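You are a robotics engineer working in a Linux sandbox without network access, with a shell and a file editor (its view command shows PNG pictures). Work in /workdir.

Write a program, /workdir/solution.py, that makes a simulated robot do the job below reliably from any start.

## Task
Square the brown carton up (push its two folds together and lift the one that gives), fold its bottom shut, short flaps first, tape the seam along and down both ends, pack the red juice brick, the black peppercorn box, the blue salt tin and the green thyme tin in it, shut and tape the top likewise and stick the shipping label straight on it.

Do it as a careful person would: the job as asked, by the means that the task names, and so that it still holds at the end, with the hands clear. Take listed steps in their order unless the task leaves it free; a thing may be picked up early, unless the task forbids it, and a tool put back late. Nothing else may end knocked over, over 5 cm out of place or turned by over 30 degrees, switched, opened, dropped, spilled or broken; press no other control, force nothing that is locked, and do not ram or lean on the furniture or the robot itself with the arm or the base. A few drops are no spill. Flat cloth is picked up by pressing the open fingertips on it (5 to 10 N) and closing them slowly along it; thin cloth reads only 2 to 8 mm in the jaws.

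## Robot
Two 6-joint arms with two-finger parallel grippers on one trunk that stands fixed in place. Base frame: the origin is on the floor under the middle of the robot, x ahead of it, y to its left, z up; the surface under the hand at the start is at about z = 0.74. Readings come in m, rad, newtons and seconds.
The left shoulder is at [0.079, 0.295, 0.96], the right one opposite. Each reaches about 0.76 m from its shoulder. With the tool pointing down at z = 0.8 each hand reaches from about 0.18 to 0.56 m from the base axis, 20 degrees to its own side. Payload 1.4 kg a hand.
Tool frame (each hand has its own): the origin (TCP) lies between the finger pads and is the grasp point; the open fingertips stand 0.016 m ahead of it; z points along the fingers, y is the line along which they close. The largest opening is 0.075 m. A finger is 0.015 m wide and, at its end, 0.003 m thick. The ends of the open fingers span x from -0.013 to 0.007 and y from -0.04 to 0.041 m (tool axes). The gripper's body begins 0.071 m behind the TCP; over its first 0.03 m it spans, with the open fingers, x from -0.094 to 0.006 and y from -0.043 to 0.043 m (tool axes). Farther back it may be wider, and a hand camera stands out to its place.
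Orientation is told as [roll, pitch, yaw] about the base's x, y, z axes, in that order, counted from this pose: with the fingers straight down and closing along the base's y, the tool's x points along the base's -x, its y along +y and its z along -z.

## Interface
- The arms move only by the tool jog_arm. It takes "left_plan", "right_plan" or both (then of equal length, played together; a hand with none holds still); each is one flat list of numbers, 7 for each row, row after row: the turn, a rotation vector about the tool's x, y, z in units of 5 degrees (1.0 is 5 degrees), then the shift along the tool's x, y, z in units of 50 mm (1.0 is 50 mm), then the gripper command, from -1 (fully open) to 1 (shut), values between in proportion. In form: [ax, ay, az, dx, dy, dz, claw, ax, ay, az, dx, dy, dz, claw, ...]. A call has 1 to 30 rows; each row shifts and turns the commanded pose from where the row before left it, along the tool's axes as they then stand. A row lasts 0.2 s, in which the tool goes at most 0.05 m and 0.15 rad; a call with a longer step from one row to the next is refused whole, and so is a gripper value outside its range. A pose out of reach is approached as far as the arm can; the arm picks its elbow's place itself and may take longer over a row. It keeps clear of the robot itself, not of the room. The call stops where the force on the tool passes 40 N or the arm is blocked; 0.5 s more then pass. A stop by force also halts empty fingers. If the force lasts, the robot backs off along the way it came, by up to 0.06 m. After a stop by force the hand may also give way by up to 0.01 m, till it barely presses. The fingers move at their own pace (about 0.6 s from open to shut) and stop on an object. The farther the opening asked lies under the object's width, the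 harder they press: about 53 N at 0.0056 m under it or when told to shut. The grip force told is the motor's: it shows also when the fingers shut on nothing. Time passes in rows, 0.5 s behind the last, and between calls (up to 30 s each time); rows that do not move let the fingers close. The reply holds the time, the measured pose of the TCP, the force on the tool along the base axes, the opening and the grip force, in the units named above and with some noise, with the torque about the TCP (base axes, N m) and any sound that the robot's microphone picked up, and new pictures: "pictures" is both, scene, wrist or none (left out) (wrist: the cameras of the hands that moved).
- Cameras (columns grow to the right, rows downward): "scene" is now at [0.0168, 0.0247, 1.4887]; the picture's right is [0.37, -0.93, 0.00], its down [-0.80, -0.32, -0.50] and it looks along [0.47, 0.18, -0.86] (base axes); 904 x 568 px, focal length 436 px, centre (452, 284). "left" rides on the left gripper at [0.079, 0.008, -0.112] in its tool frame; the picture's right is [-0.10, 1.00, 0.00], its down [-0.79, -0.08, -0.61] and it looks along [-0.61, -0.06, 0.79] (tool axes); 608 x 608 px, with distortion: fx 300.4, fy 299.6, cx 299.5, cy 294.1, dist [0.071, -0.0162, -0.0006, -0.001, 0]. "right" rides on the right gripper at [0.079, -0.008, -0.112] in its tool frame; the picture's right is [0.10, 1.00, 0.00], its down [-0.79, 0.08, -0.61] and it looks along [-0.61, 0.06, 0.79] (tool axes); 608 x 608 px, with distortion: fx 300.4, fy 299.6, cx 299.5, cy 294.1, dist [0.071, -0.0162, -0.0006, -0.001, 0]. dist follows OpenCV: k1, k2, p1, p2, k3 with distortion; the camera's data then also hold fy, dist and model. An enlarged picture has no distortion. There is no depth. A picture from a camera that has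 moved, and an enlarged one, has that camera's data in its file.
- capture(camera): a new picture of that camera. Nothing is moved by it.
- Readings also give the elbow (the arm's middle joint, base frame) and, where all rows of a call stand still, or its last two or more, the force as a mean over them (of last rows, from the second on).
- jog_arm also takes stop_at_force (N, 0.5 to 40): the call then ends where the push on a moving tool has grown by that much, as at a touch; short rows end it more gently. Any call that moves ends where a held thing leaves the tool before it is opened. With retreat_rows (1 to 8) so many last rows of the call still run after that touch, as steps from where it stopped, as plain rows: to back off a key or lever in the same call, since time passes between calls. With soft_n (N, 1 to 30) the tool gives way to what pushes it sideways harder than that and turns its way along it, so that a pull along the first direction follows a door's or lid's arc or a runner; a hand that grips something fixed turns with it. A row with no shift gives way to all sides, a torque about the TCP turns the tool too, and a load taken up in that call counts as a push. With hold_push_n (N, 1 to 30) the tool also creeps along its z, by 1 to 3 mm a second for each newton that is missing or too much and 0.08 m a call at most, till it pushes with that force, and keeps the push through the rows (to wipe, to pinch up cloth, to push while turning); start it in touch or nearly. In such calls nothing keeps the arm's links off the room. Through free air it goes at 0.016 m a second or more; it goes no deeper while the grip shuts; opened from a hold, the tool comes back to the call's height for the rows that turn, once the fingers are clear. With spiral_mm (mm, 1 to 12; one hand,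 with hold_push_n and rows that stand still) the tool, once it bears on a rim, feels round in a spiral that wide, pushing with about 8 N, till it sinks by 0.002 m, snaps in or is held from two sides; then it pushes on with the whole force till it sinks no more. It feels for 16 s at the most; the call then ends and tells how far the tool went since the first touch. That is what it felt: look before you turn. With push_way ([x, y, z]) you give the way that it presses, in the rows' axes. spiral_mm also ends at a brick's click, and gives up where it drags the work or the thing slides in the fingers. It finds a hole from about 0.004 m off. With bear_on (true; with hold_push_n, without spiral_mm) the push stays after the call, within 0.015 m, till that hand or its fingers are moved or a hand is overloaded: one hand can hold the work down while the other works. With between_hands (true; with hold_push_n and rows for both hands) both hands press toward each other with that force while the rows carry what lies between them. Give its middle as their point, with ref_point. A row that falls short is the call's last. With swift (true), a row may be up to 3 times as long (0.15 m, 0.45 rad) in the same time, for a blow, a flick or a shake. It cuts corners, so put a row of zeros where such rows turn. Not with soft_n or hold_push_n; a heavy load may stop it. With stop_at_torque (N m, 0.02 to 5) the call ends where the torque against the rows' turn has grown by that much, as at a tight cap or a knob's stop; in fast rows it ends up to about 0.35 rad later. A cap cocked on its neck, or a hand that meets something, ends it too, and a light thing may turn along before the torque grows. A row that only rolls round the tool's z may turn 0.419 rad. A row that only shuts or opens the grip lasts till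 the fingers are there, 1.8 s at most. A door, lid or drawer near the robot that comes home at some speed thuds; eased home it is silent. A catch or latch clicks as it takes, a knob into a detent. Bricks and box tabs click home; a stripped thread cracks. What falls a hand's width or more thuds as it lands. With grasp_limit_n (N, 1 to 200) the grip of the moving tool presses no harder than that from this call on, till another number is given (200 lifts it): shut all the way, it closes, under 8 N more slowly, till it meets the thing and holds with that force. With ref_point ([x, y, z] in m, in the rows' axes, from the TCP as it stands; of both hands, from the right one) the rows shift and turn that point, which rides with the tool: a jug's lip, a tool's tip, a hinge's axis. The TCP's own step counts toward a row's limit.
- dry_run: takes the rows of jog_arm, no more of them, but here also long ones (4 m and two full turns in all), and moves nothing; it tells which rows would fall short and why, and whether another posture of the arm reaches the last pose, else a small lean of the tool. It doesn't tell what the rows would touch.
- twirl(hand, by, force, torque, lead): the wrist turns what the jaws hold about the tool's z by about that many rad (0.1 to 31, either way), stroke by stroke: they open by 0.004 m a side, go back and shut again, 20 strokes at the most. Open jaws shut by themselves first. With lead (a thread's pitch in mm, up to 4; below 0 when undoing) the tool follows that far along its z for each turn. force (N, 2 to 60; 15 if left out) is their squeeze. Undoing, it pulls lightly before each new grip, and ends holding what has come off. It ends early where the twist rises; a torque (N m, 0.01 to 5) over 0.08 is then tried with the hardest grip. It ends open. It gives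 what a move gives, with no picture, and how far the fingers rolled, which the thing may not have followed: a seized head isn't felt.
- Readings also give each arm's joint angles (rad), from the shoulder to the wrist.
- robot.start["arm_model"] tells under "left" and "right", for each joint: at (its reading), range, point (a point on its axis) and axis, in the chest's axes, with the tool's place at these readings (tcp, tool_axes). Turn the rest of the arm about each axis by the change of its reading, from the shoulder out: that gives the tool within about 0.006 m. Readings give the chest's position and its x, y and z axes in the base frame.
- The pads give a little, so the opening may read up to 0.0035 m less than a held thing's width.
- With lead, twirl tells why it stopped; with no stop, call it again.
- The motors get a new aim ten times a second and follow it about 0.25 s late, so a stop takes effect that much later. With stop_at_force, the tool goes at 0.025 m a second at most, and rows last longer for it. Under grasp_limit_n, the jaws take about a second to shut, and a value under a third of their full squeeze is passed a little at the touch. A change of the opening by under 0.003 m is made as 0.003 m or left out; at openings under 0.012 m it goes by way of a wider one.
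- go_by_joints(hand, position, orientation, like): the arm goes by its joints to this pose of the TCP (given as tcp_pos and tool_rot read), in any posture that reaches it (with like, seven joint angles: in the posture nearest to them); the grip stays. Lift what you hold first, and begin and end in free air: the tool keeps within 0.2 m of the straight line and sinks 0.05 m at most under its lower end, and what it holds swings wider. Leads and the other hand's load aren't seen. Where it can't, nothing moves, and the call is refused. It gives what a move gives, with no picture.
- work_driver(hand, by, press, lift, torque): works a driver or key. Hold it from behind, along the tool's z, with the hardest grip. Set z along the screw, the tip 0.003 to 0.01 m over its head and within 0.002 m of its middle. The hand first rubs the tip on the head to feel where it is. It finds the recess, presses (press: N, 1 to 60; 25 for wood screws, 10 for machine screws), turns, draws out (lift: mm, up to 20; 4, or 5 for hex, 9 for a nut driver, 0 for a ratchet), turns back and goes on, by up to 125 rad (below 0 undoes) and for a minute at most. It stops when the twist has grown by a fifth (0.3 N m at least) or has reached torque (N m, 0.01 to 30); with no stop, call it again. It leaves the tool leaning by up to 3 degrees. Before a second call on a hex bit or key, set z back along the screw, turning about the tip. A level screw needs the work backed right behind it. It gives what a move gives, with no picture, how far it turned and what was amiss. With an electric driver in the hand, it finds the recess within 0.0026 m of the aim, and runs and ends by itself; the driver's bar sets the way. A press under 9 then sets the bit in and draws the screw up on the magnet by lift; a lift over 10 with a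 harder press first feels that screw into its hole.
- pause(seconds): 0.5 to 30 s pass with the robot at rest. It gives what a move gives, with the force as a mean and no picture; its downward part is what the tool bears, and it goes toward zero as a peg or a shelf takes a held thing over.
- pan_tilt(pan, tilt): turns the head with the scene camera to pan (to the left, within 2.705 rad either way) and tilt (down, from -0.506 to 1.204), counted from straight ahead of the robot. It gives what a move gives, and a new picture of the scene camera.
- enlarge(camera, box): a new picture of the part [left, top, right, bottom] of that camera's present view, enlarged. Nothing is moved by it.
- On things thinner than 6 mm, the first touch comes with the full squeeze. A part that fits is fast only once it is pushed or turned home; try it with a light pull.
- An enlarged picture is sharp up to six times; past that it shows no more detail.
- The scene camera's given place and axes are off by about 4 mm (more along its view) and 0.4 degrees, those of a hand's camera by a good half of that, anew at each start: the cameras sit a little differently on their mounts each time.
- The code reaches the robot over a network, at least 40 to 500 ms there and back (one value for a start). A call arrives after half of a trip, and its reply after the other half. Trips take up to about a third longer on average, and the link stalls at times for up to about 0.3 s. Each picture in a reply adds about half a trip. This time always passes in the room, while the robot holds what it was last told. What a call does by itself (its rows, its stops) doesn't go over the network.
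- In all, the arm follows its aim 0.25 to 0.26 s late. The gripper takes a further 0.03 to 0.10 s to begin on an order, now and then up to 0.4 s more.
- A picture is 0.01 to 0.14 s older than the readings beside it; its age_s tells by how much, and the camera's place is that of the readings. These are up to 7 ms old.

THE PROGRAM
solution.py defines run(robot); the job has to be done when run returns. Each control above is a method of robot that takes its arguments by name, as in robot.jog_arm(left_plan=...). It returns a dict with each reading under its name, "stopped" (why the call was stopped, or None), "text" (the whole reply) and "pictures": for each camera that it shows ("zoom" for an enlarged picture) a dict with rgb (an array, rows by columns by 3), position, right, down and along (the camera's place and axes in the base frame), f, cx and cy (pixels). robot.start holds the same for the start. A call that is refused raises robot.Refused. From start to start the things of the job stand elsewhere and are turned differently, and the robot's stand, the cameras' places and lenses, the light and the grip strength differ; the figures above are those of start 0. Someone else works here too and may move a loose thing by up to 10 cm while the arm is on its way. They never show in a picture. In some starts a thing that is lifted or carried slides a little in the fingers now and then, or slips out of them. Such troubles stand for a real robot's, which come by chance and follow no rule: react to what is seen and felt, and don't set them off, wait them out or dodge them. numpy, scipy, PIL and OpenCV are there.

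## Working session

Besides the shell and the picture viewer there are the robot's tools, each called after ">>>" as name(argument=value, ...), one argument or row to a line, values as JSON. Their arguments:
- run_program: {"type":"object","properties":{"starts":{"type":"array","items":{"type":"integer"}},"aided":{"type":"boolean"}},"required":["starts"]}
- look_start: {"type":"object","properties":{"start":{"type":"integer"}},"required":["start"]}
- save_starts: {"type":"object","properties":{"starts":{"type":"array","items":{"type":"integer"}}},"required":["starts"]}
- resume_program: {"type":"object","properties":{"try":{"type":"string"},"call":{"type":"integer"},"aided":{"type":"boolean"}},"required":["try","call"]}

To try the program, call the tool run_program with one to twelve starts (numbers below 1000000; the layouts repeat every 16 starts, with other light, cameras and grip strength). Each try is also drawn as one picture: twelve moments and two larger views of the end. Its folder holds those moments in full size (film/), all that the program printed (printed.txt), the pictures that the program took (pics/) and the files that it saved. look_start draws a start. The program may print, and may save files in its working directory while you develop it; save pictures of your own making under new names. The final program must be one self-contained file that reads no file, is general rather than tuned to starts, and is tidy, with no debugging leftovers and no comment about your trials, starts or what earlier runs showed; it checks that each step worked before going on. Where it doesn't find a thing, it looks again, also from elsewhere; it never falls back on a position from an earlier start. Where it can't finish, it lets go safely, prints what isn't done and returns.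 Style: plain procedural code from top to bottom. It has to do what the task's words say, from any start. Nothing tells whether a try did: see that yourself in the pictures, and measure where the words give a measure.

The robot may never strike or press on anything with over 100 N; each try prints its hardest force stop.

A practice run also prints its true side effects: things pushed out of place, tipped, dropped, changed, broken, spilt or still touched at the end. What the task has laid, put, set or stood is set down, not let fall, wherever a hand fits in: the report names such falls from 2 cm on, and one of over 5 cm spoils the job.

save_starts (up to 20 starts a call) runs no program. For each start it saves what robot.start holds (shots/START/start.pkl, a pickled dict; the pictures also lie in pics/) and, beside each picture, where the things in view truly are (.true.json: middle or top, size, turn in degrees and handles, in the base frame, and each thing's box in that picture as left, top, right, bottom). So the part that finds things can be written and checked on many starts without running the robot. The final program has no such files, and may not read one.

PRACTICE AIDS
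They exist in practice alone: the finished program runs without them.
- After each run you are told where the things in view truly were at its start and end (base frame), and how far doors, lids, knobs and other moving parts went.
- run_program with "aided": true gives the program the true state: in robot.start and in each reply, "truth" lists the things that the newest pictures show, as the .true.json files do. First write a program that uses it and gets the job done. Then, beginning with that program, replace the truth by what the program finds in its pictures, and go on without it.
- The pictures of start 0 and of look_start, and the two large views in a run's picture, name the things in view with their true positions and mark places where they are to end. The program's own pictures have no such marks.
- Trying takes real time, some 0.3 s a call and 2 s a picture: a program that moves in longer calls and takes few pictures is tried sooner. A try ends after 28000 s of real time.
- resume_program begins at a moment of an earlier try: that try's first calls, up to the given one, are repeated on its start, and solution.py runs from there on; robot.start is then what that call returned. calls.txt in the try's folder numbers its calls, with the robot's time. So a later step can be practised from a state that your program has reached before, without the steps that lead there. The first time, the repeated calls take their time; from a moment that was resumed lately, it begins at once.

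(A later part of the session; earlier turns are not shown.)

```bash
cd /workdir && cat src/b_see.py src/d_square.py
```

```text
# ---- pictures
CYLINDER = np.array([level(a * D) + z * Z for a in range(0, 360, 20) for z in (-1, 1)])
HUES = {'white': V(0, 0, 0.2), 'grey': V(-0.9, 0, 1.2), 'red': V(0.18, -0.24, 0), 'green': V(-0.16, 0.38, -0.32), 'blue': V(-0.36, 0, 0.28)}
def solids(boxes, form=CORNERS): return [(T, form * half) for T, half in boxes]
def camera_frame(p): return frame(Rotation.from_matrix(np.column_stack([p['right'], p['down'], p['along']])).as_matrix(), p['position'])
def picture(p):
    """A picture freed of distortion, with its camera's frame and matrix."""
    M = np.array([[p['f'], 0, p['cx']], [0, p.get('fy', p['f']), p['cy']], [0, 0, 1]]); rgb = np.asarray(p['rgb'], np.uint8)
    if 'dist' in p: rgb = cv2.undistort(rgb, M, np.array(p['dist'], float))
    return {'rgb': rgb.astype(np.float32), 'T': camera_frame(p), 'M': M, 'hidden': np.zeros(rgb.shape[:2], np.uint8)}
def pixel(pic, P, T=None):
    p = at(inv(pic['T'] if T is None else T), P) @ pic['M'].T
    return p[..., :2] / np.maximum(p[..., 2:], 1e-3)
def sample(image, uv, border=0):
    uv = np.asarray(np.clip(uv, -1e4, 1e4), np.float32); flat = uv.reshape(len(uv), -1, 2)
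    return cv2.remap(image, flat[..., 0], flat[..., 1], cv2.INTER_LINEAR, borderValue=border).reshape(uv.shape[:-1] + image.shape[2:])
def paint(pic, bodies):
    """The mask of what these convex bodies cover."""
    mask = np.zeros(pic['hidden'].shape, np.uint8)
    for T, points in bodies:
        P = at(T, points); P = P[at(inv(pic['T']), P)[:, 2] > 0.01]
        if len(P): cv2.fillConvexPoly(mask, cv2.convexHull(np.clip(pixel(pic, P) * 8, -1e5, 1e5).astype(np.int32)), 1, shift=3)
    return mask
def hide(pic, P, r):
    """Mark what these balls hide."""
    for c, radius in zip(at(inv(pic['T']), P), r):
        if c[2] < 0.3 * norm(c) or norm(c) < 1.05 * radius: continue
        rim = (c + CYLINDER[::2, :2] @ axes(c, Y)[:, :2].T * radius / np.sqrt(1 - radius ** 2 / dot(c, c))) @ pic['M'].T
        if rim[:, 2].min() > 0.002: cv2.fillConvexPoly(pic['hidden'], (rim[:, :2] / rim[:, 2:]).astype(np.int32), 1)
def view(camera, p):
    """A picture with its camera's corrected place, and what the robot itself hides in it."""
    pic = picture(p); pic['told'] = pic['T']
    if camera == 'scene': pic['T'] = pic['T'] @ nudge(S['head'])
    else:
        pic['q'] = joints(camera); pic['T'] = pose(camera) @ inv(reading(camera)) @ pic['T'] @ nudge(S['fix'][camera][18:])
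        pic['hidden'][max(0, int(p['cy'] + 0.42 * p['f'])):] = 1
    for hand in HANDS:
        P, r = balls(hand, joints(hand), opening(hand)); n = 2 * len(FINGER) if hand == camera else None
        hide(pic, P[:n], r[:n] + (0.003 if hand == camera else 0.008))
        if hand != camera: hide(pic, BASE[hand] + np.outer((-0.04, 0.02, 0.08), Z), [0.055] * 3)
    for T, half in S['things']['plate']: pic['hidden'] |= paint(pic, [(T, GRID * (half + 0.004) + z * half * Z) for z in (-1, 1)])
    pic['hidden'][:5] = pic['hidden'][-5:] = pic['hidden'][:, :5] = pic['hidden'][:, -5:] = 1
    return pic
def look(camera): return view(camera, call('capture', camera=camera)['pictures'][camera])
def turn_head(pan, tilt=1.0):
    pic = view('scene', call('pan_tilt', pan=pan, tilt=tilt)['pictures']['scene']); S['eye'] = {k: pic[k] for k in ('T', 'M')}
    return pic
def close_up(point, half):
    """A picture from the head, enlarged to this many metres round the point."""
    size = V(*S['size']); r = half * S['eye']['M'][0, 0] / norm(point - S['eye']['T'][:3, 3])
    if (np.abs(pixel(S['eye'], point) - size / 2) + r > size / 2).any(): turn_head(heading(point))
    r = size * min(r / size[1], 0.5)
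    u = np.clip(pixel(S['eye'], point), r, size - r)
    return view('scene', call('enlarge', camera='scene', box=[int(a) for a in np.r_[u - r, u + r]])['pictures']['zoom'])
def tone(pic, name):
    """How strongly each pixel shows this colour; the print on the items is filled in."""
    if name not in pic:
        c = cv2.GaussianBlur(pic['rgb'], (0, 0), 0.8) + 10; size = int(0.006 * pic['M'][0, 0] / (pic['T'][2, 3] - TABLE)) * 2 + 1
        image = np.float32(-0.2 * np.log(c.max(-1)) if name == 'black' else c @ V(1, 0, -1) / c.sum(-1) if name == 'brown' else np.log(c) @ HUES[name])
        pic[name] = image if name in ('brown', 'white', 'grey') else cv2.morphologyEx(image, cv2.MORPH_CLOSE, cv2.getStructuringElement(cv2.MORPH_ELLIPSE, (size, size)))
    return pic[name]
def outline(pic, bodies, step=4):
    """Points on the bodies' common outline: whose they are, where on it, the outward direction in the picture, and their pixels."""
    whose, local, normal, uv = [], [], [], []
    for k, (T, points) in enumerate(bodies):
        c = pixel(pic, at(T, points)); ring = cv2.convexHull(c.astype(np.float32), returnPoints=False)[:, 0]
        for i, j in zip(ring, np.roll(ring, -1)):
            n = min(int(norm(c[j] - c[i]) / step + 0.5), 150)
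            if not n: continue
            p = points[i] + (points[j] - points[i]) * ((np.arange(n) + 0.5) / n)[:, None]
            whose += [k] * n; local.append(p); uv.append(pixel(pic, at(T, p))); normal += [unit((c[j] - c[i])[::-1] * (1, -1))] * n
    if not whose: return np.zeros(0, int), np.zeros((0, 3)), np.zeros((0, 2)), np.zeros((0, 2))
    whose, local, normal, uv = np.array(whose), np.vstack(local), np.array(normal), np.vstack(uv)
    mask = paint(pic, bodies); rim = cv2.findContours(cv2.morphologyEx(mask, cv2.MORPH_CLOSE, np.ones((7, 7))), cv2.RETR_EXTERNAL, cv2.CHAIN_APPROX_SIMPLE)[0]
    mask = cv2.drawContours(mask, rim, -1, 1, cv2.FILLED).astype(np.float32)
    free = (sample(mask, uv + 2 * normal) + sample(mask, uv + 6 * normal) < 0.3) & (sample(mask, uv - 4 * normal) > 0.5)
    return whose[free], local[free], normal[free], uv[free]
def edges(pic, image, uv, normal, reach):
    """Where, along each normal, the image steps down; by how much; and whether that line is in plain view."""
    w = max(2, reach // 4); t = np.arange(-reach - w, reach + w + 1.0)
    lines = uv[:, None] + t[:, None] * normal[:, None]
    run = np.cumsum(sample(image, lines), 1)
    fall = (2 * run[:, w:-w] - run[:, :-2 * w] - run[:, 2 * w:]) / w
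    i = (fall * np.exp(-0.3 * (t[w:-w] / reach) ** 2))[:, 1:-1].argmax(1) + 1; k = np.arange(len(uv))
    a, b, c = fall[k, i - 1], fall[k, i], fall[k, i + 1]
    off = t[w + i] + 0.5 + np.clip(0.5 * (a - c) / np.minimum(a - 2 * b + c, -1e-6), -1, 1)
    return off, b, sample(pic['hidden'].astype(np.float32), lines, 1).max(1) < 0.5
def solve(misfit, x, spread, scale, times=3):
    """Robust least squares with a pull toward zero; spread is each unknown's likely size."""
    for _ in range(times):
        r = misfit(x); J = np.column_stack([misfit(x + 1e-3 * s * e) - r for s, e in zip(spread, np.eye(len(x)))]) / 1e-3
        w = 1 / (1 + (r / scale) ** 2) ** 2 / scale ** 2
        x = x - spread * np.linalg.solve(J.T @ (J * w[:, None]) + np.eye(len(x)), J.T @ (w * r) + x / spread)
    return x
def fit_outline(pics, colour, shape, x, spread, reaches, camera=lambda x, pic: pic['T'], part=0.85):
    """Fit the unknowns x so that the outline of the bodies shape(x) lies on the edges of this colour; gives the share of it that does."""
    for reach in reaches:
        seen, strength, bodies, count, whole = [], [], shape(x), 0, 0
        for pic in pics:
            moved = dict(pic, T=camera(x, pic)); whose, local, normal, uv = outline(moved, bodies)
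            if not len(uv): continue
            off, fall, clear = edges(pic, tone(pic, colour), uv, normal, reach); ok = clear & (fall > 0.03); count += clear.sum(); whole = max(whole, len(uv))
            seen.append((pic, whose[ok], local[ok], normal[ok], dot(uv[ok], normal[ok]) + off[ok])); strength += list(np.minimum(fall[ok] / 0.07, 1))
        if count < 12: return x, 0
        def misfit(x):
            T = np.array([b[0] for b in shape(x)])
            return np.concatenate([dot(pixel(pic, (T[k, :3, :3] @ p[..., None])[..., 0] + T[k, :3, 3], camera(x, pic)), n) - goal for pic, k, p, n, goal in seen])
        x = solve(misfit, x, spread, reach / 2.5)
    return x, dot(np.abs(misfit(x)) < reach / 2, strength) / max(count, part * whole)
def slid(T, x):
    """A frame turned about the upright through its origin by x[2], and shifted by x[0] and x[1]."""
    return frame(rz(x[2]) @ T[:3, :3], T[:3, 3] + V(x[0], x[1], 0))
def scan(pics, colour, plates, spots, turns, margin):
    """The few frames, at these spots and turns, in which this colour best steps down across the rims of these plates."""
    rim = GRID[np.abs(GRID).max(1) > 0.99]; rim = np.vstack([rim, rim * np.where(np.abs(rim) < 1, 0.6, 1)])
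    inner, outer = [np.vstack([at(T, rim * np.maximum(half + m, half / 4)) for T, half in plates]) for m in (-margin, margin)]
    score, seen = np.zeros((2, len(turns), len(spots)))
    for pic in pics:
        image = np.where(pic['hidden'], np.nan, cv2.GaussianBlur(tone(pic, colour), (0, 0), 1.5)).astype(np.float32)
        for k, turn in enumerate(turns):
            a, b = [sample(image, pixel(pic, spots[:, None] + P @ rz(turn).T), np.nan) for P in (inner, outer)]
            score[k] += np.nan_to_num(np.clip(a - b, -0.05, 0.3)).sum(1); seen[k] += np.isfinite(a - b).sum(1)
    best = []; score /= np.sqrt(seen + 1)
    for _ in range(3):
        k, i = np.unravel_index(score.argmax(), score.shape); best.append(frame(rz(turns[k]), spots[i])); score[:, norm(spots - spots[i]) < 5 * margin] = -1
    return best
def refine(pics, colour, bodies, T, slack, part=0.85):
    """The frame near T in which the outline of these bodies fits the pictures, and the share of it that does."""
    pixels = max(pic['M'][0, 0] / norm(pic['T'][:3, 3] - T[:3, 3]) for pic in pics); size = max(norm(at(B, points)).max() for B, points in bodies)
    x, share = fit_outline(pics, colour, lambda x: [(slid(T, x) @ B, points) for B, points in bodies], np.zeros(3), V(slack, slack, slack / size) * 2, np.geomspace(max(slack * pixels, 6), max(0.004 * pixels, 4), 4).astype(int), part=part)
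    return slid(T, x), share
def spread_over(T, half, step):
    """Points that cover this level rectangle."""
    return at(T, np.array(list(itertools.product(np.arange(-half[0], half[0], step), np.arange(-half[1], half[1], step), [0]))))
# ---- measuring the carton; its frame K is in its middle, with x toward the left wall and z toward the top
def carton_state(): return S['K'], S['skew'], S['flaps']
def set_carton(K, skew, flaps):
    S.update(K=K, skew=skew, flaps=np.array(flaps, float)); S['things']['carton'] = panels(*carton_state())
def stages(states):
    """The carton's boards, each with a frame for every one of these states."""
    return [(np.array([b[0] for b in same]), same[0][1]) for same in zip(*[panels(*state) for state in states])]
def resting(K, skew, flaps):
    """The carton's frame, moved up or down till its lowest corner is on the table."""
    return shifted(K, (TABLE - min(at(T, CORNERS * half)[:, 2].min() for T, half in panels(K, skew, flaps))) * Z)
def sheet():
    """The frame of the lying carton's front wall."""
    K = S['K']
    return place(*at(K, V(np.cos(S['skew']), -np.sin(S['skew']), 0) * WIDTH / 2)[:2], heading(K[:3, 2]))
def fit_carton(pic, K, skew, flaps, give_skew, give_flaps, reaches=(48, 32, 16, 8, 5)):
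    """The carton's state near this one that best fits the picture, and the share of its outline that does."""
    def state(x):
        a, T = skew + x[3], slid(K, x)
        if abs(K[2, 1]) > 0.7: T[2, 3] = TABLE + BOARD + np.sin(a) * WIDTH / 2
        return T, a, flaps + x[4:].reshape(2, 4)
    spread = np.r_[0.02, 0.02, 10 * D, give_skew * D, np.broadcast_to(give_flaps, (2, 4)).ravel() * D]
    fits = [fit_outline([pic], 'brown', lambda x: solids(panels(*state(x))), V(0, 0, 0, s * give_skew * D, *[0] * 8), spread, reaches, part=0.6) for s in (0, -1, 1)[:1 + 2 * (give_skew > 2)]]
    x, share = max(fits, key=lambda f: f[1])
    return state(x), share
def carton_picture(K, half):
    """A close-up of the carton, with what else looks brown hidden: the floor, the walls, the tape roll and the red brick."""
    pic = close_up(K[:3, 3], half); behind = solids([(S['at']['table'] @ offset(0, -0.2, 0), TOP[1] + 0.2 * Y), S['things']['leaflet'][0]])
    pic['hidden'] |= 1 - paint(pic, behind) | paint(pic, [body for name in ('gun', 'red juice brick') for body in solids(S['things'].get(name, [])[:1])])
    return pic
def measure(skew=1, flaps=1):
    """Look at the carton, and fit its place, its skew and its flaps, these within about so many degrees of what is expected or of what was before the last step."""
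    park(); guesses = [carton_state()] + S.pop('before', []); pic = carton_picture(S['K'], 0.22)
    fits = [fit_carton(pic, *guess, skew, flaps) for guess in guesses]; state, share = fits[np.argmax([f[1] - 0.01 * k for k, f in enumerate(fits)])]
    P('  shares', np.round([f[1] for f in fits], 2))  # dev
    wide = carton_picture(S['K'], 0.4) if share < 0.7 else None
    for K, *shape in guesses if share < 0.7 else []:
        bodies = solids(panels(np.eye(4), *shape))
        K = max((refine([wide], 'brown', bodies, slid(K, x), 0.035) for x in itertools.product(V(0, -0.07, 0.07), V(0, -0.07, 0.07), V(0, -25, 25) * D)), key=lambda f: f[1])[0]
        pic = carton_picture(K, 0.22); state, share = max((state, share), fit_carton(pic, K, *shape, skew, flaps), key=lambda f: f[1])
    for i in (0, 2, 1, 3) * 2:
        if share > 0.74: break
        K, a, f = state; end = int(K[2, 2] > 0.7); fits = [fit_carton(pic, K, a, turned(f, end, {i: angle * D}), 1, 4, (10, 5)) for angle in range(-60, 91, 15)]
        state, share = max([(state, share), *[fit for fit in fits if fit[1] > share + 0.02]], key=lambda fit: fit[1])
    if share > 0.45: set_carton(*state)
    report('measured %.2f' % share, pic)  # dev
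    watch()
    return share > 0.68
def let_go():
    """Take the force off the empty hands, open them a little, and draw them back the way that has most room."""
    hands = [hand for hand in HANDS if S['held'][hand] is None]
    for hand in S['adrift']: attempt(settle, hand, joints(hand))
    for hand in hands: attempt(play, {hand: [joints(hand)]}, 0.1, {hand: max(S['width'][hand], min(opening(hand) + 0.012, 0.075))}, grasp_limit_n=200)
    for hand in hands:
        T = pose(hand)
        if gap(hand, joints(hand), skip=['arm']) > 0.04: continue
        options = ways(lambda back, up: [shifted(T, d * unit(up * Z - back * T[:3, 2])) for d in (0.03, 0.06)], (1, 0.3), (0, 0.5, 1))
        attempt(go, hand, *pick(hand, np.eye(4), options, 0.005)[0])
    for hand in HANDS:
        if S['taken'][hand]: attempt(put_back, hand)
def attempt(step, *arguments, **named):
    """Do a step; gives what kept it from its end, if anything did."""
    try: step(*arguments, **named)
    except Failed as error:
        P('TROUBLE', error)  # dev
        return str(error)
def persist(step, done, tries=3, strict=False):
    """Do a step till the check after it holds."""
    for _ in range(tries):
        P('STEP', step.__name__, S['n'], round(S['last']['t']))  # dev
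        before = carton_state(); trouble = attempt(step); S['before'] = [before]
        if trouble: let_go()
        good = done(); S.pop('before', None)
        if good and not (trouble and strict): return
    raise Failed(trouble or 'the check after it failed')
def best(*rated):
    """The ways among these that all can be gone."""
    if min(r[1] for r in rated) < -0.7: raise Failed('the hands cannot reach that')
    return rated
# ---- squaring the carton up
def sheet_room(C):
    """The room round the flat carton in this frame, which has to stay on the table."""
    return min(clearance([(C @ SHEET[0], SHEET[1])]), inside(at(C, SHEET[0][:3, 3])) - 0.05)
def sheet_path(C, goal):
    """Frames on the flat carton's way to a goal: straight, or with its turn made at a spot that has room for it."""
    a, b = C @ SHEET[0], goal @ SHEET[0]; need = min(sheet_room(C), 0.012) - 0.002
    def path(spot):
        stops = [a, b] if spot is None else [a, frame(a[:3, :3], spot), frame(b[:3, :3], spot), b]
        count = lambda u, v: int(max(norm(u[:3, 3] - v[:3, 3]) / 0.02, norm(logm(u[:3, :3].T @ v[:3, :3])) / 0.1)) + 2
        return [C] + [between(u, v, t) @ inv(SHEET[0]) for u, v in zip(stops, stops[1:]) for t in np.linspace(0, 1, count(u, v))[1:]]
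    spots = spread_over(a, V(0.24, 0.24), 0.03); prices = norm(spots - a[:3, 3]) + norm(spots - b[:3, 3])
    spot, rating = search(lambda p: (1 + (sheet_room(T) - need) / 0.01 for T in path(p)[::-1]), [None, *spots], np.r_[0, prices])
    return path(spot), rating
def dragging_ways(path):
    """For each hand, the best way for its open fingertips to ride on the flat carton through these frames."""
    frames = np.array([path[0], *path, path[-1]]); heights = [0.05] + [0.011] * len(path) + [0.05]; other = None
    spots = [V(x, y, 0) for x in (-0.09, 0, 0.09) for y in (0.065, -0.03, -0.12, -0.21)]; left = lambda p: at(path[len(path) // 2], p)[1]
    for hand in ('right', 'left'):
        spots = sorted(spots, key=left, reverse=hand == 'left'); turn = -heading(frames[len(path) // 2][:3, 0]) / D
        options = ways(lambda p, lean, toward: [tool(lean, turn + toward, 180, *p[:2], z) for z in heights], spots[:6], (0, 14), (40,) if hand == 'right' else (-40,))
        W, rating = pick(hand, frames, options, 0.015, width=0.05, touch=['table'], skip=['carton'] + ['arm'] * (other is None), other=other)
        other = ik(hand, W[::2])[0]
        yield W, rating
def drag(path):
    """Drag the flat carton along this path under both hands' fingertips, as far as they can follow it."""
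    count, rating = search(lambda n: (r for _, r in dragging_ways(path[:n])), range(len(path), 1, -1), np.linspace(0, 1, len(path) - 1))
    riders = {hand: W for hand, (W, rating) in zip(('right', 'left'), best(*dragging_ways(path[:count])))}
    for hand, W in riders.items(): travel(hand, W[0], 0.05)
    for hand, W in riders.items(): servo(hand, shifted(W[1], 0.012 * Z))
    play({hand: bear(hand, W[1], -6 * Z) for hand, W in riders.items()}, 0.05)
    play({hand: bear(hand, W[2:-1], -6 * Z + 2.5 * unit(np.diff(W[1:-1, :3, 3], axis=0) + 1e-6)) for hand, W in riders.items()}, 0.05)
    loc(path[count - 1], 'dragged')  # dev
    play({hand: bear(hand, W[-2:]) for hand, W in riders.items()}, 0.08)
    set_carton(lying(path[count - 1], S['skew']), S['skew'], S['flaps'])
def pinch(half, side, slant, along, flip):
    """A pose in a flap's frame with the jaws near its corner, slanted from along the hinge toward the hinge."""
    z = V(-side * np.cos(slant * D), -np.sin(slant * D), 0)
    return frame(axes(z, np.cross(z, Z) * flip), V(side * (half - 0.018 - along), FLAP / 2 - 0.018, 0) + 0.012 * z)
def feel_flap(hand):
    if not 0.001 < opening(hand) < 0.006: raise Failed('the flap is not in the hand')
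def grab_flap(hand): jaws(hand, 0); feel_flap(hand)
def turned(flaps, end, angles):
    flaps = flaps.copy()
    for i, a in angles.items(): flaps[end, i] = a
    return flaps
def raised(C, skew, angle=88):
    """The lying carton's state with these degrees of skew, and the back bottom flap raised by so many."""
    return lying(C, skew * D), skew * D, turned(S['flaps'], 0, {2: -angle * D})
def back_flap(*state): return panels(*raised(*state))[6][0]
def flap_edge(angle): return V(0.003 - HEIGHT / 2 - FLAP * np.cos(angle * D), -0.2, 0.006 + FLAP * np.sin(angle * D))
def from_below(R, p): return frame(R, p + np.sign(R[2, 1]) * R[:, 1] * 0.02)
def opening_ways(C):
    """The right hand's way under the back flap and over with it, and the left hand's onto the back wall, onto the front flap, and to the left fold."""
    flaps = [back_flap(np.eye(4), *state) for state in ((2, 42), (2, 65), (2,), (30,), (60,), (85,), (105,), (120,), (135,), (88, 45))]
    def way(flip, toward, slant, lean):
        R = aim_axes(lean * D, toward * D, (toward + 90 * flip) * D); grip = pinch(0, -1, slant, 0.032, flip) @ offset(0, 0, -0.002)
        return [from_below(R, p) for p in (V(-0.145, -0.2, 0.04), V(-0.145, -0.2, 0), flap_edge(42))] + [F @ grip for F in flaps] + [flaps[-1] @ grip @ offset(0, 0, -0.045)]
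    W, rating = pick('right', C, ways(way, (1, -1), (0, 12, -12, 24), (90, 78, 102, 66, 114, 126), (48, 54)), 0.015, width=0.04, touch=['table'], skip=['arm', 'carton']); Q = ik('right', W)[0]
    yield W, rating
    presses = ways(lambda y, lean, toward, camera: [tool(lean, toward, camera, -0.015, y, z) for z in (0.05, 0.011)], (-0.1, -0.085, -0.07), (12, 20, 26), (-60, -30, -90), (180, 135, -135, 90, -90))
    yield pick('left', C, presses, 0.02, width=0.04, touch=['table'], skip=['carton'], other=[*Q[:4], ik('right', shifted(W[2], C[:3, :3] @ V(0.02, 0.005, 0.02)))[0]])
    pins = ways(lambda x, y, lean, toward, camera: [tool(lean, toward, camera, x, y, 0.004) @ offset(0, 0, -back) for back in (0.09, 0, 0, 0, 0, 0, 0, 0.09)], (-0.098, -0.108), (-0.07, -0.064), (48, 54, 42), (0, -12, -24, 12), (90, -90))
    yield pick('left', C, pins, 0.008, width=0, touch=['table', 'carton'], other=Q[5:10], carton=stages([raised(C, skew) for skew in (2, 2, 15, 30, 45, 75, 102, 58)]))
    stops = ways(lambda lean, toward, camera, x: [tool(lean, toward, camera, x, 0.114 + y, z) for y, z in ((0.03, 0.07), (0, 0), (0.05, 0.08))], (45, 50, 40), (-90, -75, -60, -45), (-90, -120, 180), (-0.03, 0, -0.06))
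    yield pick('left', C, stops, 0.008, width=0, touch=['table', 'carton'], other=Q[7:10], carton=stages([raised(C, skew) for skew in (58, 102, 102)]))
def opening_rating(C):
    yield min(sheet_room(C), inside(at(C, [(-0.14, -0.2, 0), (-0.11, -0.07, 0), (-0.06, 0.115, 0)]))) / 0.015
    yield from (clearance(panels(*raised(C, skew))) / 0.015 for skew in (135, 90))
    yield from (r for _, r in opening_ways(C))
def opening_spots():
    """The frames that the flat carton may be opened in, and their prices."""
    C = sheet(); spots = [C] + [place(*p) for p in itertools.product(np.arange(0.42, 0.57, 0.02), np.arange(-0.13, 0.13, 0.025), np.arange(-32, 33, 8) * D)]
    return spots, np.array([0] + [0.3 + 0.5 * norm((T - C)[:3, 3]) + 0.1 * norm(T[:3, 0] - C[:3, 0]) + 2 * abs(T[0, 3] - 0.485) for T in spots[1:]])
def flap_is_up(): return S['flaps'][0, 2] < -30 * D
def place_sheet():
    """Bring the lying carton to where both hands can work on it."""
    goal, rating = make_room(opening_rating, *opening_spots())
    P('  opening spot', np.round(goal[:2, 3], 3), round(heading(goal[:3, 0]) / D), round(rating, 2))  # dev
    for moves in range(4):
        if min(opening_rating(sheet())) > min(rating, 0.8) - 0.3 - 0.2 * moves: return
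        if S['skew'] > 12 * D or flap_is_up(): move_carton(lying(goal, S['skew']), 0)
        else: drag(sheet_path(sheet(), goal)[0])
        measure()
def raise_flap(C, above, low, grip, up, down):
    """Hold the flat carton down, lift the back flap by its edge, and pinch it; gives the frame in which the carton then lies."""
    travel('left', up, 0.04); servo('left', shifted(down, 0.012 * Z)); push('left', down, -14 * Z); anchor = tip('left')
    def slip(): return (tip('left') - anchor) * V(1, 1, 0)
    def spot(*p): return from_below(low[:3, :3], at(C, *p) + slip())
    travel('right', above, 0.04); servo('right', shifted(low, 0.012 * Z)); push('right', low, -3 * Z, 0.04); floor = tip('right')[2] - low[2, 3]
    go('right', shifted(low, 0.012 * Z))
    for x in (-0.14, -0.13, -0.12):
        servo('right', spot(x, -0.2, floor + 0.003), speed=0.03, limit=5)
        loc(C, 'slide %.4f' % floor)  # dev
    flat = S['flaps'][0, 2] > -6 * D; push('right', pose('right'), 3.5 * flat * C[:3, 0] - 1.5 * Z)
    error = (C[:3, :3].T @ (tip('right') - spot(flap_edge(0))[:3, 3]) + V(0.003, 0, 0.003)) * V(flat, 0, 1)
    loc(C, 'edge'); P('  error', np.round(error, 4))  # dev
    for angle in (8, 18, 30, 42, 30):
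        servo('right', spot(flap_edge(angle) + error + min(angle, 18) * 0.0002 * X), limit=10)
        loc(C, 'flap')  # dev
    moved = slip() + C[:3, 0] * error[0]; servo('right', shifted(grip, moved), limit=6); grab_flap('right')
    C = shifted(C, moved); set_carton(*raised(C, 2, 42)); lift_off('left', shifted(down, slip()))
    return C
def lead(C, grip, skew, force, way):
    """Take the pinched back wall to this skew with this force, and with more of it along this way while it lags."""
    T = back_flap(C, skew) @ grip; A = C[:3, :3]
    for more in (0, 2, 4, 6, 8):
        push('right', T, A @ (force + more * way), 0.08); feel_flap('right')
        loc(C, 'lead %d %d' % (skew, more))  # dev
        if dot(T[:3, 3] - tip('right'), A @ along_arc(skew)) < 0.01: return
    raise Failed('the walls do not give')
def along_arc(skew): return V(0, np.sin(skew * D), np.cos(skew * D))
def lift_wall(C, grip, skew, near, pin):
    """Pin the front flap on the table, and lift the back wall, so that the walls part; gives the frame in which the carton then lies."""
    travel('left', near, 0); go('left', shifted(pin, 0.012 * Z)); servo('left', shifted(pin, 0.008 * Z), limit=5); push('left', pin, -16 * Z); anchor = tip('left')
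    loc(C, 'pinned')  # dev
    for angle in [a for a in (15, 30, 45, 60, 75, 90, 102) if a > skew]:
        play({'left': bear('left', pin, -16 * Z - 4 * np.sin(angle * D) * C[:3, 1]), 'right': bear('right', back_flap(C, angle - 8) @ grip, 4 * C[:3, :3] @ along_arc(angle))}, 0.08)
        lead(shifted(C, (tip('left') - anchor) * V(1, 1, 0)), grip, angle, 5 * along_arc(angle), along_arc(angle))
    moved = (tip('left') - anchor) * V(1, 1, 0); C = shifted(C, moved); pin = shifted(pin, moved)
    play({'left': bear('left', [pin] * 3, -14 * Z), 'right': bear('right', [back_flap(C, angle) @ grip for angle in (88, 73, 58)])}, 0.08); set_carton(*raised(C, 58))
    loc(C, 'back')  # dev
    push('left', pin, 0 * Z); go('left', shifted(pin, 0.01 * Z), shifted(near, moved))
    return C
def push_folds(C, grip, above, stop, away):
    """Push the upper fold toward the lower one, against the left hand, and press it on over so far that the walls spring back to square."""
    A = C[:3, :3]; travel('left', above, 0); servo('left', shifted(stop, 0.015 * Z)); push('left', stop, A @ V(0, -1, -5)); C = shifted(C, 0.006 * A[:, 1])
    for angle, force in ((72, 4), (88, 6), (102, 8)):
        way = unit(0.085 * Y - (back_flap(np.eye(4), angle) @ grip)[:3, 3] * V(0, 1, 1)); push('left', stop, A @ V(0, -0.5 * force, -5)); lead(C, grip, angle, force * way, way)
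    play({'left': bear('left', stop, -A[:, 1]), 'right': bear('right', back_flap(C, 106) @ grip, A @ V(0, 2.2, -12))}, 0.08); go('left', shifted(stop, A @ V(0, 0.015, 0.015)), away)
    set_carton(*raised(C, 106)); park('left')
    for angle in (116, 126, 133): lead(C, grip, angle, V(0, 1, -9), -Z)
    call('pause', seconds=25)
    play({'right': bear('right', [back_flap(C, angle) @ grip for angle in (126, 109, 92)], np.outer((-5, -3, -2), Z))}, 0.08)
    push('right', [back_flap(C, 90, angle) @ grip for angle in (66, 45)], -2 * Z); jaws('right', 0.03); go('right', back_flap(C, 90, 45) @ grip @ offset(0, 0, -0.045))
    set_carton(*raised(C, 92, 45))
def open_carton():
    """Pinch the back flap and turn it upright; lift the back wall by it, and push the two folds together."""
    place_sheet(); C = start = sheet(); skew = S['skew'] / D; W, presses, pins, stops = [way for way, _ in best(*opening_ways(C))]; grip = inv(back_flap(C, 2, 42)) @ W[3]
    if flap_is_up():
        T = back_flap(C, skew, 42) @ grip; pinch_flap('right', T @ offset(0, 0, -0.045), T, 0.055)
    else: C = raise_flap(C, *W[:2], W[3], *presses); travel('left', shifted(pins[0], 0.1 * C[:3, 1] + 0.05 * Z), 0)
    loc(C, 'pinched')  # dev
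    for angle in (58, 74, 88):
        T = back_flap(C, skew, angle) @ grip; push('right', T, -6 * Z, point=at(inv(T), at(C, 0, -0.2 + WIDTH * (1 - np.cos(skew * D)), 0)))
        loc(C, 'turn')  # dev
    feel_flap('right'); C = shifted(C, (tip('right') - T[:3, 3]) * V(1, 1, 0)); set_carton(*raised(C, skew))
    if skew < 50: C = lift_wall(C, grip, skew, *(C @ inv(start) @ pins[:2]))
    push_folds(C, grip, *(C @ inv(start) @ stops))
def squared():
    """Whether the carton is about square, whichever state a try has left it in."""
    guesses = [raised(sheet(), *state) for state in ((90, 45), (55, 45), (25, 45), (2, 45), (2, 20), (2, 0))]; set_carton(*min(guesses, key=lambda guess: abs(guess[1] - S['skew']))); S['before'] = guesses
    return measure(10, some_flaps(0, [2], 10)) and 81 * D < S['skew'] < 103 * D
def some_flaps(end, which, degrees): return turned(np.ones((2, 4)), end, {i: degrees if i in which else 3 for i in range(4)})
def square_up():
    measure(); persist(open_carton, squared, 4)
```

```bash
cd /workdir && cat src/f_fold.py src/j_run.py src/z_dev.py
```

```text
# ---- carrying the carton by a flap
def upper_end(K): return int(K[2, 2] > 0)
def carton_path(K, goal):
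    """The carton's frames on its way between two places, lifted only if it is to be tipped, and a rating of the room that it has."""
    shape = S['skew'], S['flaps']
    tipped = norm(K[2, :3] - goal[2, :3]) > 0.5; swung = [shifted(goal, sway * goal[:3, 1]) for sway in (-0.04, 0.04) if tipped and abs(goal[2, 2]) > 0.7]
    path = [K] + [shifted(resting(between(K, goal, t), *shape), (0.02 if tipped else 0.002) * Z) for t in np.linspace(0, 1, 7)] + [goal]
    return path, min([clearance(panels(T, *shape)) for T in path[2::2] + swung] + [inside(at(goal, CORNERS * V(0.065, 0.04, 0.03)))]) / 0.02
def landing(goal):
    """This frame for the carton, or one beside it that is wholly on the table if the carton is tipped on its way there."""
    tipped = norm(S['K'][2, :3] - goal[2, :3]) > 0.5
    return shifted(goal, tipped * max(0.005 - inside(at(goal, CORNERS * V(LENGTH, WIDTH, HEIGHT) / 2)), 0) * S['at']['table'][:3, 0])
def carry_ways(goal, end):
    """The best pinch of each hand on each flap of one end, for the carton's way to this frame."""
    K = S['K']; skew, flaps = S['skew'], S['flaps']; goal = landing(goal); boards = panels(np.eye(4), skew, flaps); path, room = carton_path(K, goal)
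    frames = np.array([K] + path + [goal]); moving = stages([(T, skew, flaps) for T in frames])
    for k in range(4 + 4 * end, 8 + 4 * end):
        F, half = boards[k]
        def way(*how):
            T = pinch(half[0], *how); back = shifted(T, -0.05 * T[:3, 2])
            return F @ np.array([back] + [T] * len(path) + [back])
        options = ways(way, (1, -1), (45, 60, 30, 75, 15, 90, 0, 105, -15), (0, 0.025, 0.05), (1, -1))
        for hand in HANDS:
            poses, rating = pick(hand, frames, options, 0.012, width=0.03, skip=['arm'], carton=moving[:k] + moving[k + 1:])
            yield poses, min(room, rating) - 0.1 * (flaps[end, k % 4] > -20 * D) - 0.3 * (flaps[end, k % 4] > 15 * D), hand
def move_carton(goal, end):
    """Pinch a flap of one end, and carry the carton to this frame."""
    (near, grip, *way, down, off), _, hand = best(max(carry_ways(goal, end), key=lambda w: w[1]))[0]
    P('  move', hand, np.round(goal[:3, 3], 3), round(heading(goal[:3, 0]) / D), round(_, 2))  # dev
    pinch_flap(hand, near, grip); go(hand, *way); feel_flap(hand); go(hand, down, speed=0.05); servo(hand, down, limit=5); jaws(hand, 0.03)
    loc(np.eye(4), 'down')  # dev
    set_carton(landing(goal), S['skew'], S['flaps']); go(hand, off, speed=0.06)
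def bring(goal, slack=1):
    """Bring the standing carton into this frame, unless it is there within so many times the usual."""
    def there(k=1): return S['K'][2, 2] * goal[2, 2] > 0.7 and norm((S['K'] - goal)[:3, 3]) < 0.02 * k and norm((S['K'] - goal)[:3, 0]) < 7 * D * k
    if not there(slack): persist(lambda: move_carton(goal, upper_end(goal)), lambda: measure(4, 6) and there(), 4)
def work(step, done, strict=False):
    """Do a step on the standing carton, which is first brought back to its spot if it has drifted far, or if a try has failed."""
    slacks = iter((2, 1, 1, 1))
    def placed_step(): attempt(bring, S['spot'], next(slacks)); step()
    persist(placed_step, done, 4, strict)
def standing(x, y, turn, end):
    """The frame of the carton standing with this end up."""
    return resting(frame(rz(turn) @ rx(np.pi * (1 - end)), V(x, y, 1)), S['skew'], S['flaps'])
# ---- folding the flaps of the upper end
def hinge(K, i, way=1):
    """The frame at the middle of an upper flap's hinge: z up, and x inward, or outward for the other way."""
    T, half = panels(K, S['skew'])[i]
    return frame(rz(heading(-way * T[:3, 2])), T[:3, 3] + half[1] * Z)
def on_flap(angle, pitch, roll, camera, side, r, width):
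    """The pose, in a hinge's frame, in which the outer finger's pad bears on the flap at this angle; the fingers lean inward by pitch, along the hinge by roll."""
    R = ry(-pitch * D) @ rx(roll * D) @ aim_axes(0, 0, camera * D)
    return frame(R, r * V(np.sin(angle), 0, np.cos(angle)) + BOARD / 2 * V(-np.cos(angle), 0, np.sin(angle)) + side * Y + np.sign(R[0, 1]) * R[:, 1] * width / 2)
def sweep(hand, K, i, states, width, r, pitches, rolls, sides, other=None, away=V(-0.04, 0, 0.07), sense=1, room=0.008):
    """The best way for this hand's outer pad to follow an upper flap through these states of the flaps, and its rating."""
    angles = np.array([sense * f[upper_end(K), i] for f in states]); angles[0] -= 9 * D
    def way(pitch, roll, side, camera):
        T = [on_flap(a, p, roll, camera, side, r, width) for a, p in zip(angles, np.interp(angles, angles[[0, -1]], pitch))]
        return [shifted(T[0], V(-0.03, 0, 0.015))] + T + [shifted(T[-1], away)]
    moving = stages([(K, S['skew'], f) for f in [states[0], *states, states[-1]]])
    return pick(hand, hinge(K, i, sense), ways(way, pitches, rolls, sides, (90, -90)), room, width=width, touch=['carton'], tips=12, skip=['arm'] * (other is None), carton=moving,
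                other=None if other is None else ik(OTHER[hand], other)[0])
def sides(K, flaps): return sorted(flaps, key=lambda i: -hinge(K, i)[1, 3])
def states(flaps, end, which, *rows): return [turned(flaps, end, dict(zip(which, np.array(row) * D))) for row in rows]
def follow(K, jobs, steps, hold=None, sense=1):
    """Let each hand lead its flap through these states, harder while it lags; a job is the flap, the way, the jaws' opening and the force."""
    end = upper_end(K)
    for k, f in enumerate(steps):
        inward = {hand: hinge(K, i, sense)[:3, :3] @ V(np.cos(f[end, i]), 0, -sense * np.sin(f[end, i])) for hand, (i, *_) in jobs.items()}; more = dict.fromkeys(jobs, 0)
        for _ in range(4):
            aims = {}
            for hand, (i, W, width, force) in jobs.items():
                F = inward[hand] * (min(force, 1 + 2 * k) + more[hand]); aims[hand] = bear(hand, W[k + 1], F, -np.sign(W[k + 1][:3, 1] @ inward[hand]) * Y * width / 2)
                if hold is not None: aims[OTHER[hand]] = bear(OTHER[hand], hold, -F * V(1, 1, 0) - 7 * Z)
            play(aims, 0.07)
            loc(K, 'fold')  # dev
            lags = {hand: dot(W[k + 1][:3, 3] - tip(hand), inward[hand]) for hand, (_, W, *_) in jobs.items()}
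            if max(lags.values()) < 0.012: break
            more = {hand: more[hand] + 3 * (lags[hand] > 0.012) for hand in jobs}
        if max(lags.values()) > 0.02: raise Failed('a flap is stuck')
def long_flaps(end, degrees): return some_flaps(end, (0, 2), degrees)
def ends(K): return sorted((1, 3), key=lambda i: hinge(K, i)[0, 3])
ROLLS = (0, 15, -15, 30, -30, 45, -45)
# How a pinched short flap goes on under the outer finger from half shut: its angle, the fingers' pitch and their opening.
PRESSES = [[(angle, -54 + (last + 54) * part, width) for angle, part, width in ((64, 0.33, 0.018), (76, 0.67, 0.028), (88, 1, 0.035))] for last in (0, -15, -30)]
def crease_way(hand, K, flaps, i, other=None):
    """The best way for this hand to pinch an upper flap and turn it halfway in, and then to press a short flap down or to leave a long one."""
    end = upper_end(K); short = i % 2; first = [(a, -a, 0) for a in np.linspace(min(flaps[end, i] / D, 45), 54 if short else 58, 5 + 3 * (flaps[end, i] < -20 * D))]
    endings = PRESSES if short else [[(74, pitch, 0.012)] for pitch in (-58, -50)]
    def clear_of(T): return shifted(T, 0.042 * unit(unit(T[:3, 3] * V(1, 0, 1)) - T[:3, 2] / 2))
    def way(roll, side, camera, k):
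        T = [on_flap(angle * D, pitch, roll, camera, side, 0.056, width) for angle, pitch, width in first + endings[k]]
        return [clear_of(T[0])] + T + [shifted(T[-1], V(-0.02, 0, 0.075)) if short else clear_of(T[-1])]
    yielding = turned(flaps, end, {k: 70 * D for k in (0, 2) if flaps[end, k] > 35 * D})
    moving = stages([(K, S['skew'], turned(yielding, end, {i: angle * D})) for angle, *_ in [first[0], *first, *endings[0], [42 if short else 74]]])
    rolls, sides = (ROLLS + (60, -60), (0, 0.02, -0.02, 0.04, -0.04)) if short else ((70, -70, 60, -60, 50, -50, 40, -40), (0.088, -0.088, 0.078, -0.078))
    options = ways(way, rolls, sides, (90, -90), range(len(endings)))
    return pick(hand, hinge(K, i), options, 0.012, width=0.035 if short else 0.01, touch=['carton'], tips=12, skip=['arm'] * (other is None), other=other, carton=moving)
def pinch_flap(hand, near, grip, width=0.04): travel(hand, near, width); go(hand, grip, speed=0.06); servo(hand, grip, limit=4); grab_flap(hand)
def turn_flap(hand, i, way, lever):
    """Turn a pinched upper flap along this way, pressing the carton on the table so far inward of the hinge."""
    for T in way:
        push(hand, T, -7 * Z, point=at(inv(T), at(hinge(S['K'], i), lever, 0, 0))); feel_flap(hand)
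        loc(S['K'], 'turn')  # dev
def press_down(hand, T, forces, **kw):
    """Press the fingertips down to this pose, harder while they stay above it."""
    for force in forces:
        push(hand, T, -force * Z, **kw)
        loc(S['K'], 'press')  # dev
        if tip(hand)[2] - T[2, 3] < 0.007: return
def set_flaps(angles): set_carton(S['K'], S['skew'], turned(S['flaps'], upper_end(S['K']), {i: a * D for i, a in angles.items()}))
def crease(i):
    """Fold a short upper flap in with one hand, and let it spring back to about half shut."""
    way, _, hand = best(max([(*crease_way(hand, S['K'], S['flaps'], i), hand) for hand in HANDS], key=lambda w: w[1]))[0]
    pinch_flap(hand, *way[:2]); turn_flap(hand, i, way[2:-4], 0.04)
    for T, (_, _, width) in zip(way[-4:-1], PRESSES[0]): press_down(hand, T, (5, 8, 11), widths={hand: width})
    play({hand: bear(hand, way[-2:-5:-1])}, 0.08); go(hand, way[-1]); set_flaps({i: 45})
def long_flap_ways(K, flaps, i, other=None):
    """The left hand's way to turn a long flap halfway in, and the right hand's way to press it flat."""
    L, rating = crease_way('left', K, flaps, i, other); yield L, rating
    moving = stages([(K, S['skew'], turned(flaps, upper_end(K), {i: angle * D})) for angle in (58, 58, 75, 90, 44)])
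    def way(side, lean, toward, camera): return [tool(lean, toward, camera, x, side, z) for x, z in ((0.042, 0.062), (0.046, 0.033), (0.053, 0.017), (0.056, 0.002), (0.036, 0.07))]
    options = ways(way, (0, 0.025, -0.025, 0.05, -0.05), (8, 18, 28), range(0, 360, 45), (0, 90, 180, -90))
    yield pick('right', hinge(K, i), options, 0.012, width=0, touch=['carton'], other=ik('left', L[-3:])[0], carton=moving)
def fold_long_flap(i, L, R, *leave):
    """Turn a long flap halfway in with the left hand; let the right hand leave what it holds, and press the flap flat."""
    pinch_flap('left', *L[:2]); turn_flap('left', i, L[2:-2], 0.02 if S['flaps'][upper_end(S['K']), i] < -20 * D else 0.05); set_flaps({i: 58})
    for T in leave: go('right', T)
    travel('right', R[0], 0); servo('right', between(R[0], R[1], 0.6)); push('right', R[1], -4 * Z)
    loc(S['K'], 'both')  # dev
    play({'left': bear('left', L[-2], -3 * Z), 'right': bear('right', R[2], -6 * Z)}, 0.04, {'left': 0.012}); press_down('right', R[2], (8, 12))
    push('left', L[-2], 0 * Z, widths={'left': 0.016}); go('left', L[-1]); press_down('right', R[3], (13, 17, 21))
    play({'right': bear('right', R[[2, 1, 4]], np.outer((-3, 0, 0), Z))}, 0.06); set_flaps({i: 44, 1: 87, 3: 87})
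def locking_ways(K, flaps):
    """The right hand's way down with the far short flap, the left hand's with the near one, and the ways with the left long flap."""
    end = upper_end(K); near, far = ends(K); long = sides(K, (0, 2))[0]; a, b = flaps[end, [near, far]] / D
    steps = states(flaps, end, (near, far), (a, b), (65, b + 3), (80, b + 10), (92, 68), (92, 82), (92, 92))
    way = np.sign(hinge(K, far)[:3, 1] @ hinge(K, long)[:3, 0]); later = states(steps[-1], end, [long], [20], [40], [60])
    R, rating = sweep('right', K, far, steps + later, 0.075, 0.067, [(p, 0) for p in (0, -15)], -way * V(20, 25, 15), way * V(0.034, 0.028), away=0.1 * Z, room=0.004); yield R, rating, steps
    yield sweep('left', K, near, steps, 0.03, 0.05, [(p, p) for p in (45, 55, 35)], ROLLS, way * V(0.012, 0.022), R[4:7])
    yield from long_flap_ways(K, steps[-1], long, ik('right', R[-2:])[0])
def lock_short_flaps():
    """Hold both short flaps down with the right hand's open fingers, and fold the left long flap over them."""
    K = S['K']; near, far = ends(K); (R, _, steps), (L, _), (turn, _), (press, _) = best(*locking_ways(K, S['flaps']))
    travel('right', R[0], 0.075); travel('left', L[0], 0.03); servo('right', R[1])
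    follow(K, {'left': (near, L, 0.03, 5), 'right': (far, R, 0.075, 3)}, steps)
    push('right', R[-2], -4 * Z); go('left', L[-1]); set_carton(K, S['skew'], steps[-1])
    loc(K, 'held')  # dev
    fold_long_flap(sides(K, (0, 2))[0], turn, press, R[-1])
def shut_end():
    """Fold the upper end shut, short flaps first."""
    end = upper_end(S['K']); left, right = sides(S['K'], (0, 2))
    def folded(i): return measure(3, some_flaps(end, [i], 12)) and S['flaps'][end, i] > 30 * D
    for i in ends(S['K']): work(lambda: crease(i), lambda: folded(i))
    mark('creased%d' % end)  # dev
    work(lock_short_flaps, lambda: folded(left) and S['flaps'][end, [1, 3]].min() > 75 * D)
    mark('locked%d' % end)  # dev
    work(lambda: fold_long_flap(right, *[way for way, _ in best(*long_flap_ways(S['K'], S['flaps'], right))]), lambda: folded(right))
# ---- turning the carton over
def clasp(side, way, along):
    """A pose in the carton's frame with the open fingertips on a long wall; the fingers slant a little toward a heading in that wall."""
    z = V(np.cos(way * D), 0, np.sin(way * D)) * np.sin(14 * D) - side * np.cos(14 * D) * Y
    return frame(axes(z, side * Y), V(along, side * (WIDTH / 2 + BOARD + 0.001), 0.01))
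def tipping_ways(spot):
    """The carton's way to this place, and on over its far end; and each hand's best clasp for that."""
    K = S['K']; ahead = np.sign(K[0, 0]); square = frame(rz(heading(spot[:3, 0]) - heading(ahead * K[:3, 0])) @ K[:3, :3], V(*spot[:2, 3], K[2, 3]))
    path, room = carton_path(square, resting(square @ frame(ry(-ahead * 90 * D), 0 * Z), S['skew'], S['flaps'])); yield path[-1], room
    for hand, side in zip(HANDS, np.sign(K[1, 1]) * V(1, -1)):
        def way(toward):
            T = clasp(side, toward, -0.03 * ahead); back = shifted(T, side * 0.03 * Y); W = [G @ T for G in path]
            return [frame(W[0][:3, :3], at(K, p[:3, 3])) for p in (back, T)] + W + [path[-1] @ back]
        yield pick(hand, np.eye(4), ways(way, range(0, 360, 10)), 0.012, width=0.04, skip=['arm', 'carton'])
def tip_over():
    """Take the carton between both hands by its long walls, and lay it on its far end."""
    places = list(itertools.product(np.arange(0.37, 0.52, 0.03), (0, 0.02, -0.02), V(0, 3, -3, 6, -6) * D))
    spot, rating = make_room(lambda T: (r for _, r in tipping_ways(T)), [place(*p) for p in places], [norm(V(x - 0.43, y)) + abs(t) / 2 for x, y, t in places])
    (goal, _), (L, _), (R, _) = best(*tipping_ways(spot))
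    P('  tip', np.round(spot[:2, 3], 3), rating)  # dev
    def hold(k, force, speed=0.08):
        F = force * unit((L[k] - R[k])[:3, 3]); play({'left': bear('left', L[k], -F), 'right': bear('right', R[k], F)}, speed)
        loc(np.eye(4), k)  # dev
    travel('left', L[0], 0.04); travel('right', R[0], 0.04)
    for hand, W in zip(HANDS, (L, R)): servo(hand, between(W[0], W[1], 0.5))
    hold(1, 5, 0.03); hold(2, 6, 0.04); hold(2, 9)
    if abs(norm(tip('left') - tip('right')) - WIDTH - 2 * BOARD) > 0.015: raise Failed('the carton is not between the hands')
    for k in range(3, len(L) - 1): hold(k, 9)
    hold(-2, 0, 0.03); play({'left': bear('left', L[-1]), 'right': bear('right', R[-1])}, 0.06)
    set_carton(goal, S['skew'], S['flaps'])
# ---- the job
def work_rating(K):
    """How well the upper end can be folded and taped with the carton in this frame."""
    end = upper_end(K); left, right = sides(K, (0, 2)); flaps = turned(S['flaps'], end, {left: -47 * D})
    creased = turned(flaps, end, {1: 48 * D, 3: 48 * D}); locked = turned(flaps, end, {1: 86 * D, 3: 86 * D, left: 44 * D})
    if end: yield clearance(panels(K, S['skew'], turned(flaps, end, {left: -85 * D}))) / 0.05
    yield from (way[1] for way in taping_ways(K, locked))
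    yield from (way[1] + 0.3 for way in [*[crease_way('right', K, flaps, i) for i in (1, 3)], *locking_ways(K, creased), *long_flap_ways(K, locked, right)])
def stand(end):
    """Stand the carton where the hands can work on it, with this end up."""
    spots = np.array(list(itertools.product((0.42, 0.435, 0.45 if end else 0.405), np.arange(-0.085 + 0.04 * end, 0.06, 0.02), (160, 155, 165) + (-20, -25, -15) * end)))
    prices = 3 * norm(spots[:, :2] - V(0.42, -0.045)) + np.abs(spots[:, 2] % 180 - 160) / 150
    def rate(K):
        yield carton_path(S['K'], K)[1]
        yield from work_rating(K)
        yield max(way[1] for way in carry_ways(K, end)) + 0.1
    S['spot'] = make_room(rate, [standing(x, y, turn * D, end) for x, y, turn in spots], prices)[0]; bring(S['spot'])
def turn_over():
    persist(tip_over, lambda: measure(1, 6) and abs(S['K'][2, 2]) < 0.7)
    mark('tipped')  # dev
    stand(1)
STEPS = [('finding the things', survey), ('clearing the gun out of the way', clear_gun), ('squaring the carton up', square_up), ('standing it bottom up', lambda: stand(0)),
         ('folding the bottom', shut_end), ('taping the bottom', tape_seam), ('turning the carton over', turn_over), ('packing', pack), ('folding the top', shut_end), ('taping the top', tape_seam),
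         ('sticking the label on', stick_label), ('putting the gun back', lambda: move_gun(S['home']['gun']))]
def run(robot):
    begin(robot)
    first = restore()  # dev
    for k, (name, step) in enumerate(STEPS):
        if k < first or k > LAST: continue  # dev
        S['step'] = k; P('BEGIN', name, S['n'], round(S['last']['t']))  # dev
        trouble = attempt(step)
        if trouble:
            let_go(); attempt(park); print('Stopped, as %s. Not done: %s.' % (trouble, ', '.join(name for name, _ in STEPS[k:])))
            P('FAILED', name, trouble)  # dev
            return
        S['step'] = k + 1; mark('s%d' % (k + 1))  # dev
    P('DONE')  # dev
# ---- practice only
WHICH = []
def why(hand, poses, enough, skip=(), force=None, **kw):
    q, m = ik(hand, np.array(poses)); names = list(S['things']) + ['arm']; out = {'reach': (round(m.min(), 2), int(m.argmin()), np.round(q[m.argmin()], 1).tolist())} if m.min() < enough * 10 else {}
    base = gap(hand, q, skip=names, **kw)
    for n in names + ['self']:
        g = gap(hand, q, skip=[k for k in names if k != n or k in skip], **kw); g = g if n == 'self' else np.where(g < base, g, 1)
        if g.min() < enough: out[n] = (round(g.min(), 3), int(g.argmin()))
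    return str(out).replace('np.float64', '')
TR = {}
def truth():
    T = {t['name'].replace('brown carton ', ''): t for t in S['last'].get('truth', [])}; TR.update(T)
    return T
def show(tag=''):
    T = truth(); c = T.get('brown carton')
    P('   T', tag, (c['centre'], c['yaw'], c['tilt']) if c else None, ' '.join('%s:%.0f' % (''.join(w[0] for w in n.split()), t['now']) for n, t in sorted(T.items()) if abs(t.get('now', 0)) > 2 and n not in ('back wall',)))
def true_frame(name): return frame(rz(TR[name]['yaw'] * D), TR[name]['centre'])
MARKS = {}
def mark(name):
    MARKS[name] = pickle.dumps(({k: v for k, v in S.items() if k not in ('robot', 'last')}, TR)); P('MARK', name, S['n'])
    pickle.dump(MARKS, open('marks.pkl', 'wb'))
def restore():
    import base64, zlib
    truth()
    if 'STATE' not in globals(): return 0
    s, t = pickle.loads(zlib.decompress(base64.b64decode(STATE[1]))); S.update(s); TR.update(t); S['sent'] = s.get('sent', dict(s['aim']))
    return S['step']
LAST = 99
import pickle
np.set_printoptions(suppress=True, precision=4, linewidth=200)
LOG = []
def P(*a):
    if not LOG: LOG.append(open('log.txt', 'w'))
    print(*a, file=LOG[0], flush=True)
def loc(C,tag):
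    show(tag);P('      ',*['%s %s %s'%(h[0],np.round(at(inv(C),tip(h)),3),np.round(C[:3,:3].T@felt(h),1)) for h in HANDS])
def draw(pic,solids,name):
    im=np.ascontiguousarray(pic['rgb'].astype(np.uint8)[:,:,::-1]);im[pic['hidden']>0,0]=140
    for group in solids:
        for u in outline(pic,group)[3]: cv2.circle(im,tuple(int(a) for a in u),1,(255,255,0),-1)
    cv2.imwrite(name,im)
def report(tag,pic=None):
    T,h=S['things']['carton'][0];c=truth().get('brown carton')
    P('  ==',tag,'front wall err',c and np.round((T[:3,3]-c['centre'])*1e3),'K',np.round(S['K'][:3,3],3),'long axis %.1f skew %.1f'%(heading(S['K'][:3,0])/D,S['skew']/D),np.round(S['flaps']/D).astype(int).tolist());show()
    if pic is not None: draw(pic,[solids(S['things']['carton'])],'fit_%03d.jpg'%S['n'])
def versus(name,T,tag=''):
    t=TR.get({'gun': 'red tape gun', 'label': 'shipping label', 'carton': 'brown carton'}.get(name, name))
    e=t and wrap(heading(T[:3,0])-t['yaw']*D-np.pi/2*(name in ('label','carton')))
    P('  at',name.split()[0],tag,np.round(T[:3,3],3),round(heading(T[:3,0])/D),*(('err',np.round((T[:3,3]-t['centre'])*1e3).astype(int),0 if 'tin' in name else round((wrap(2*e)/2 if name in ITEMS else e)/D,1)) if t else ()))
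```

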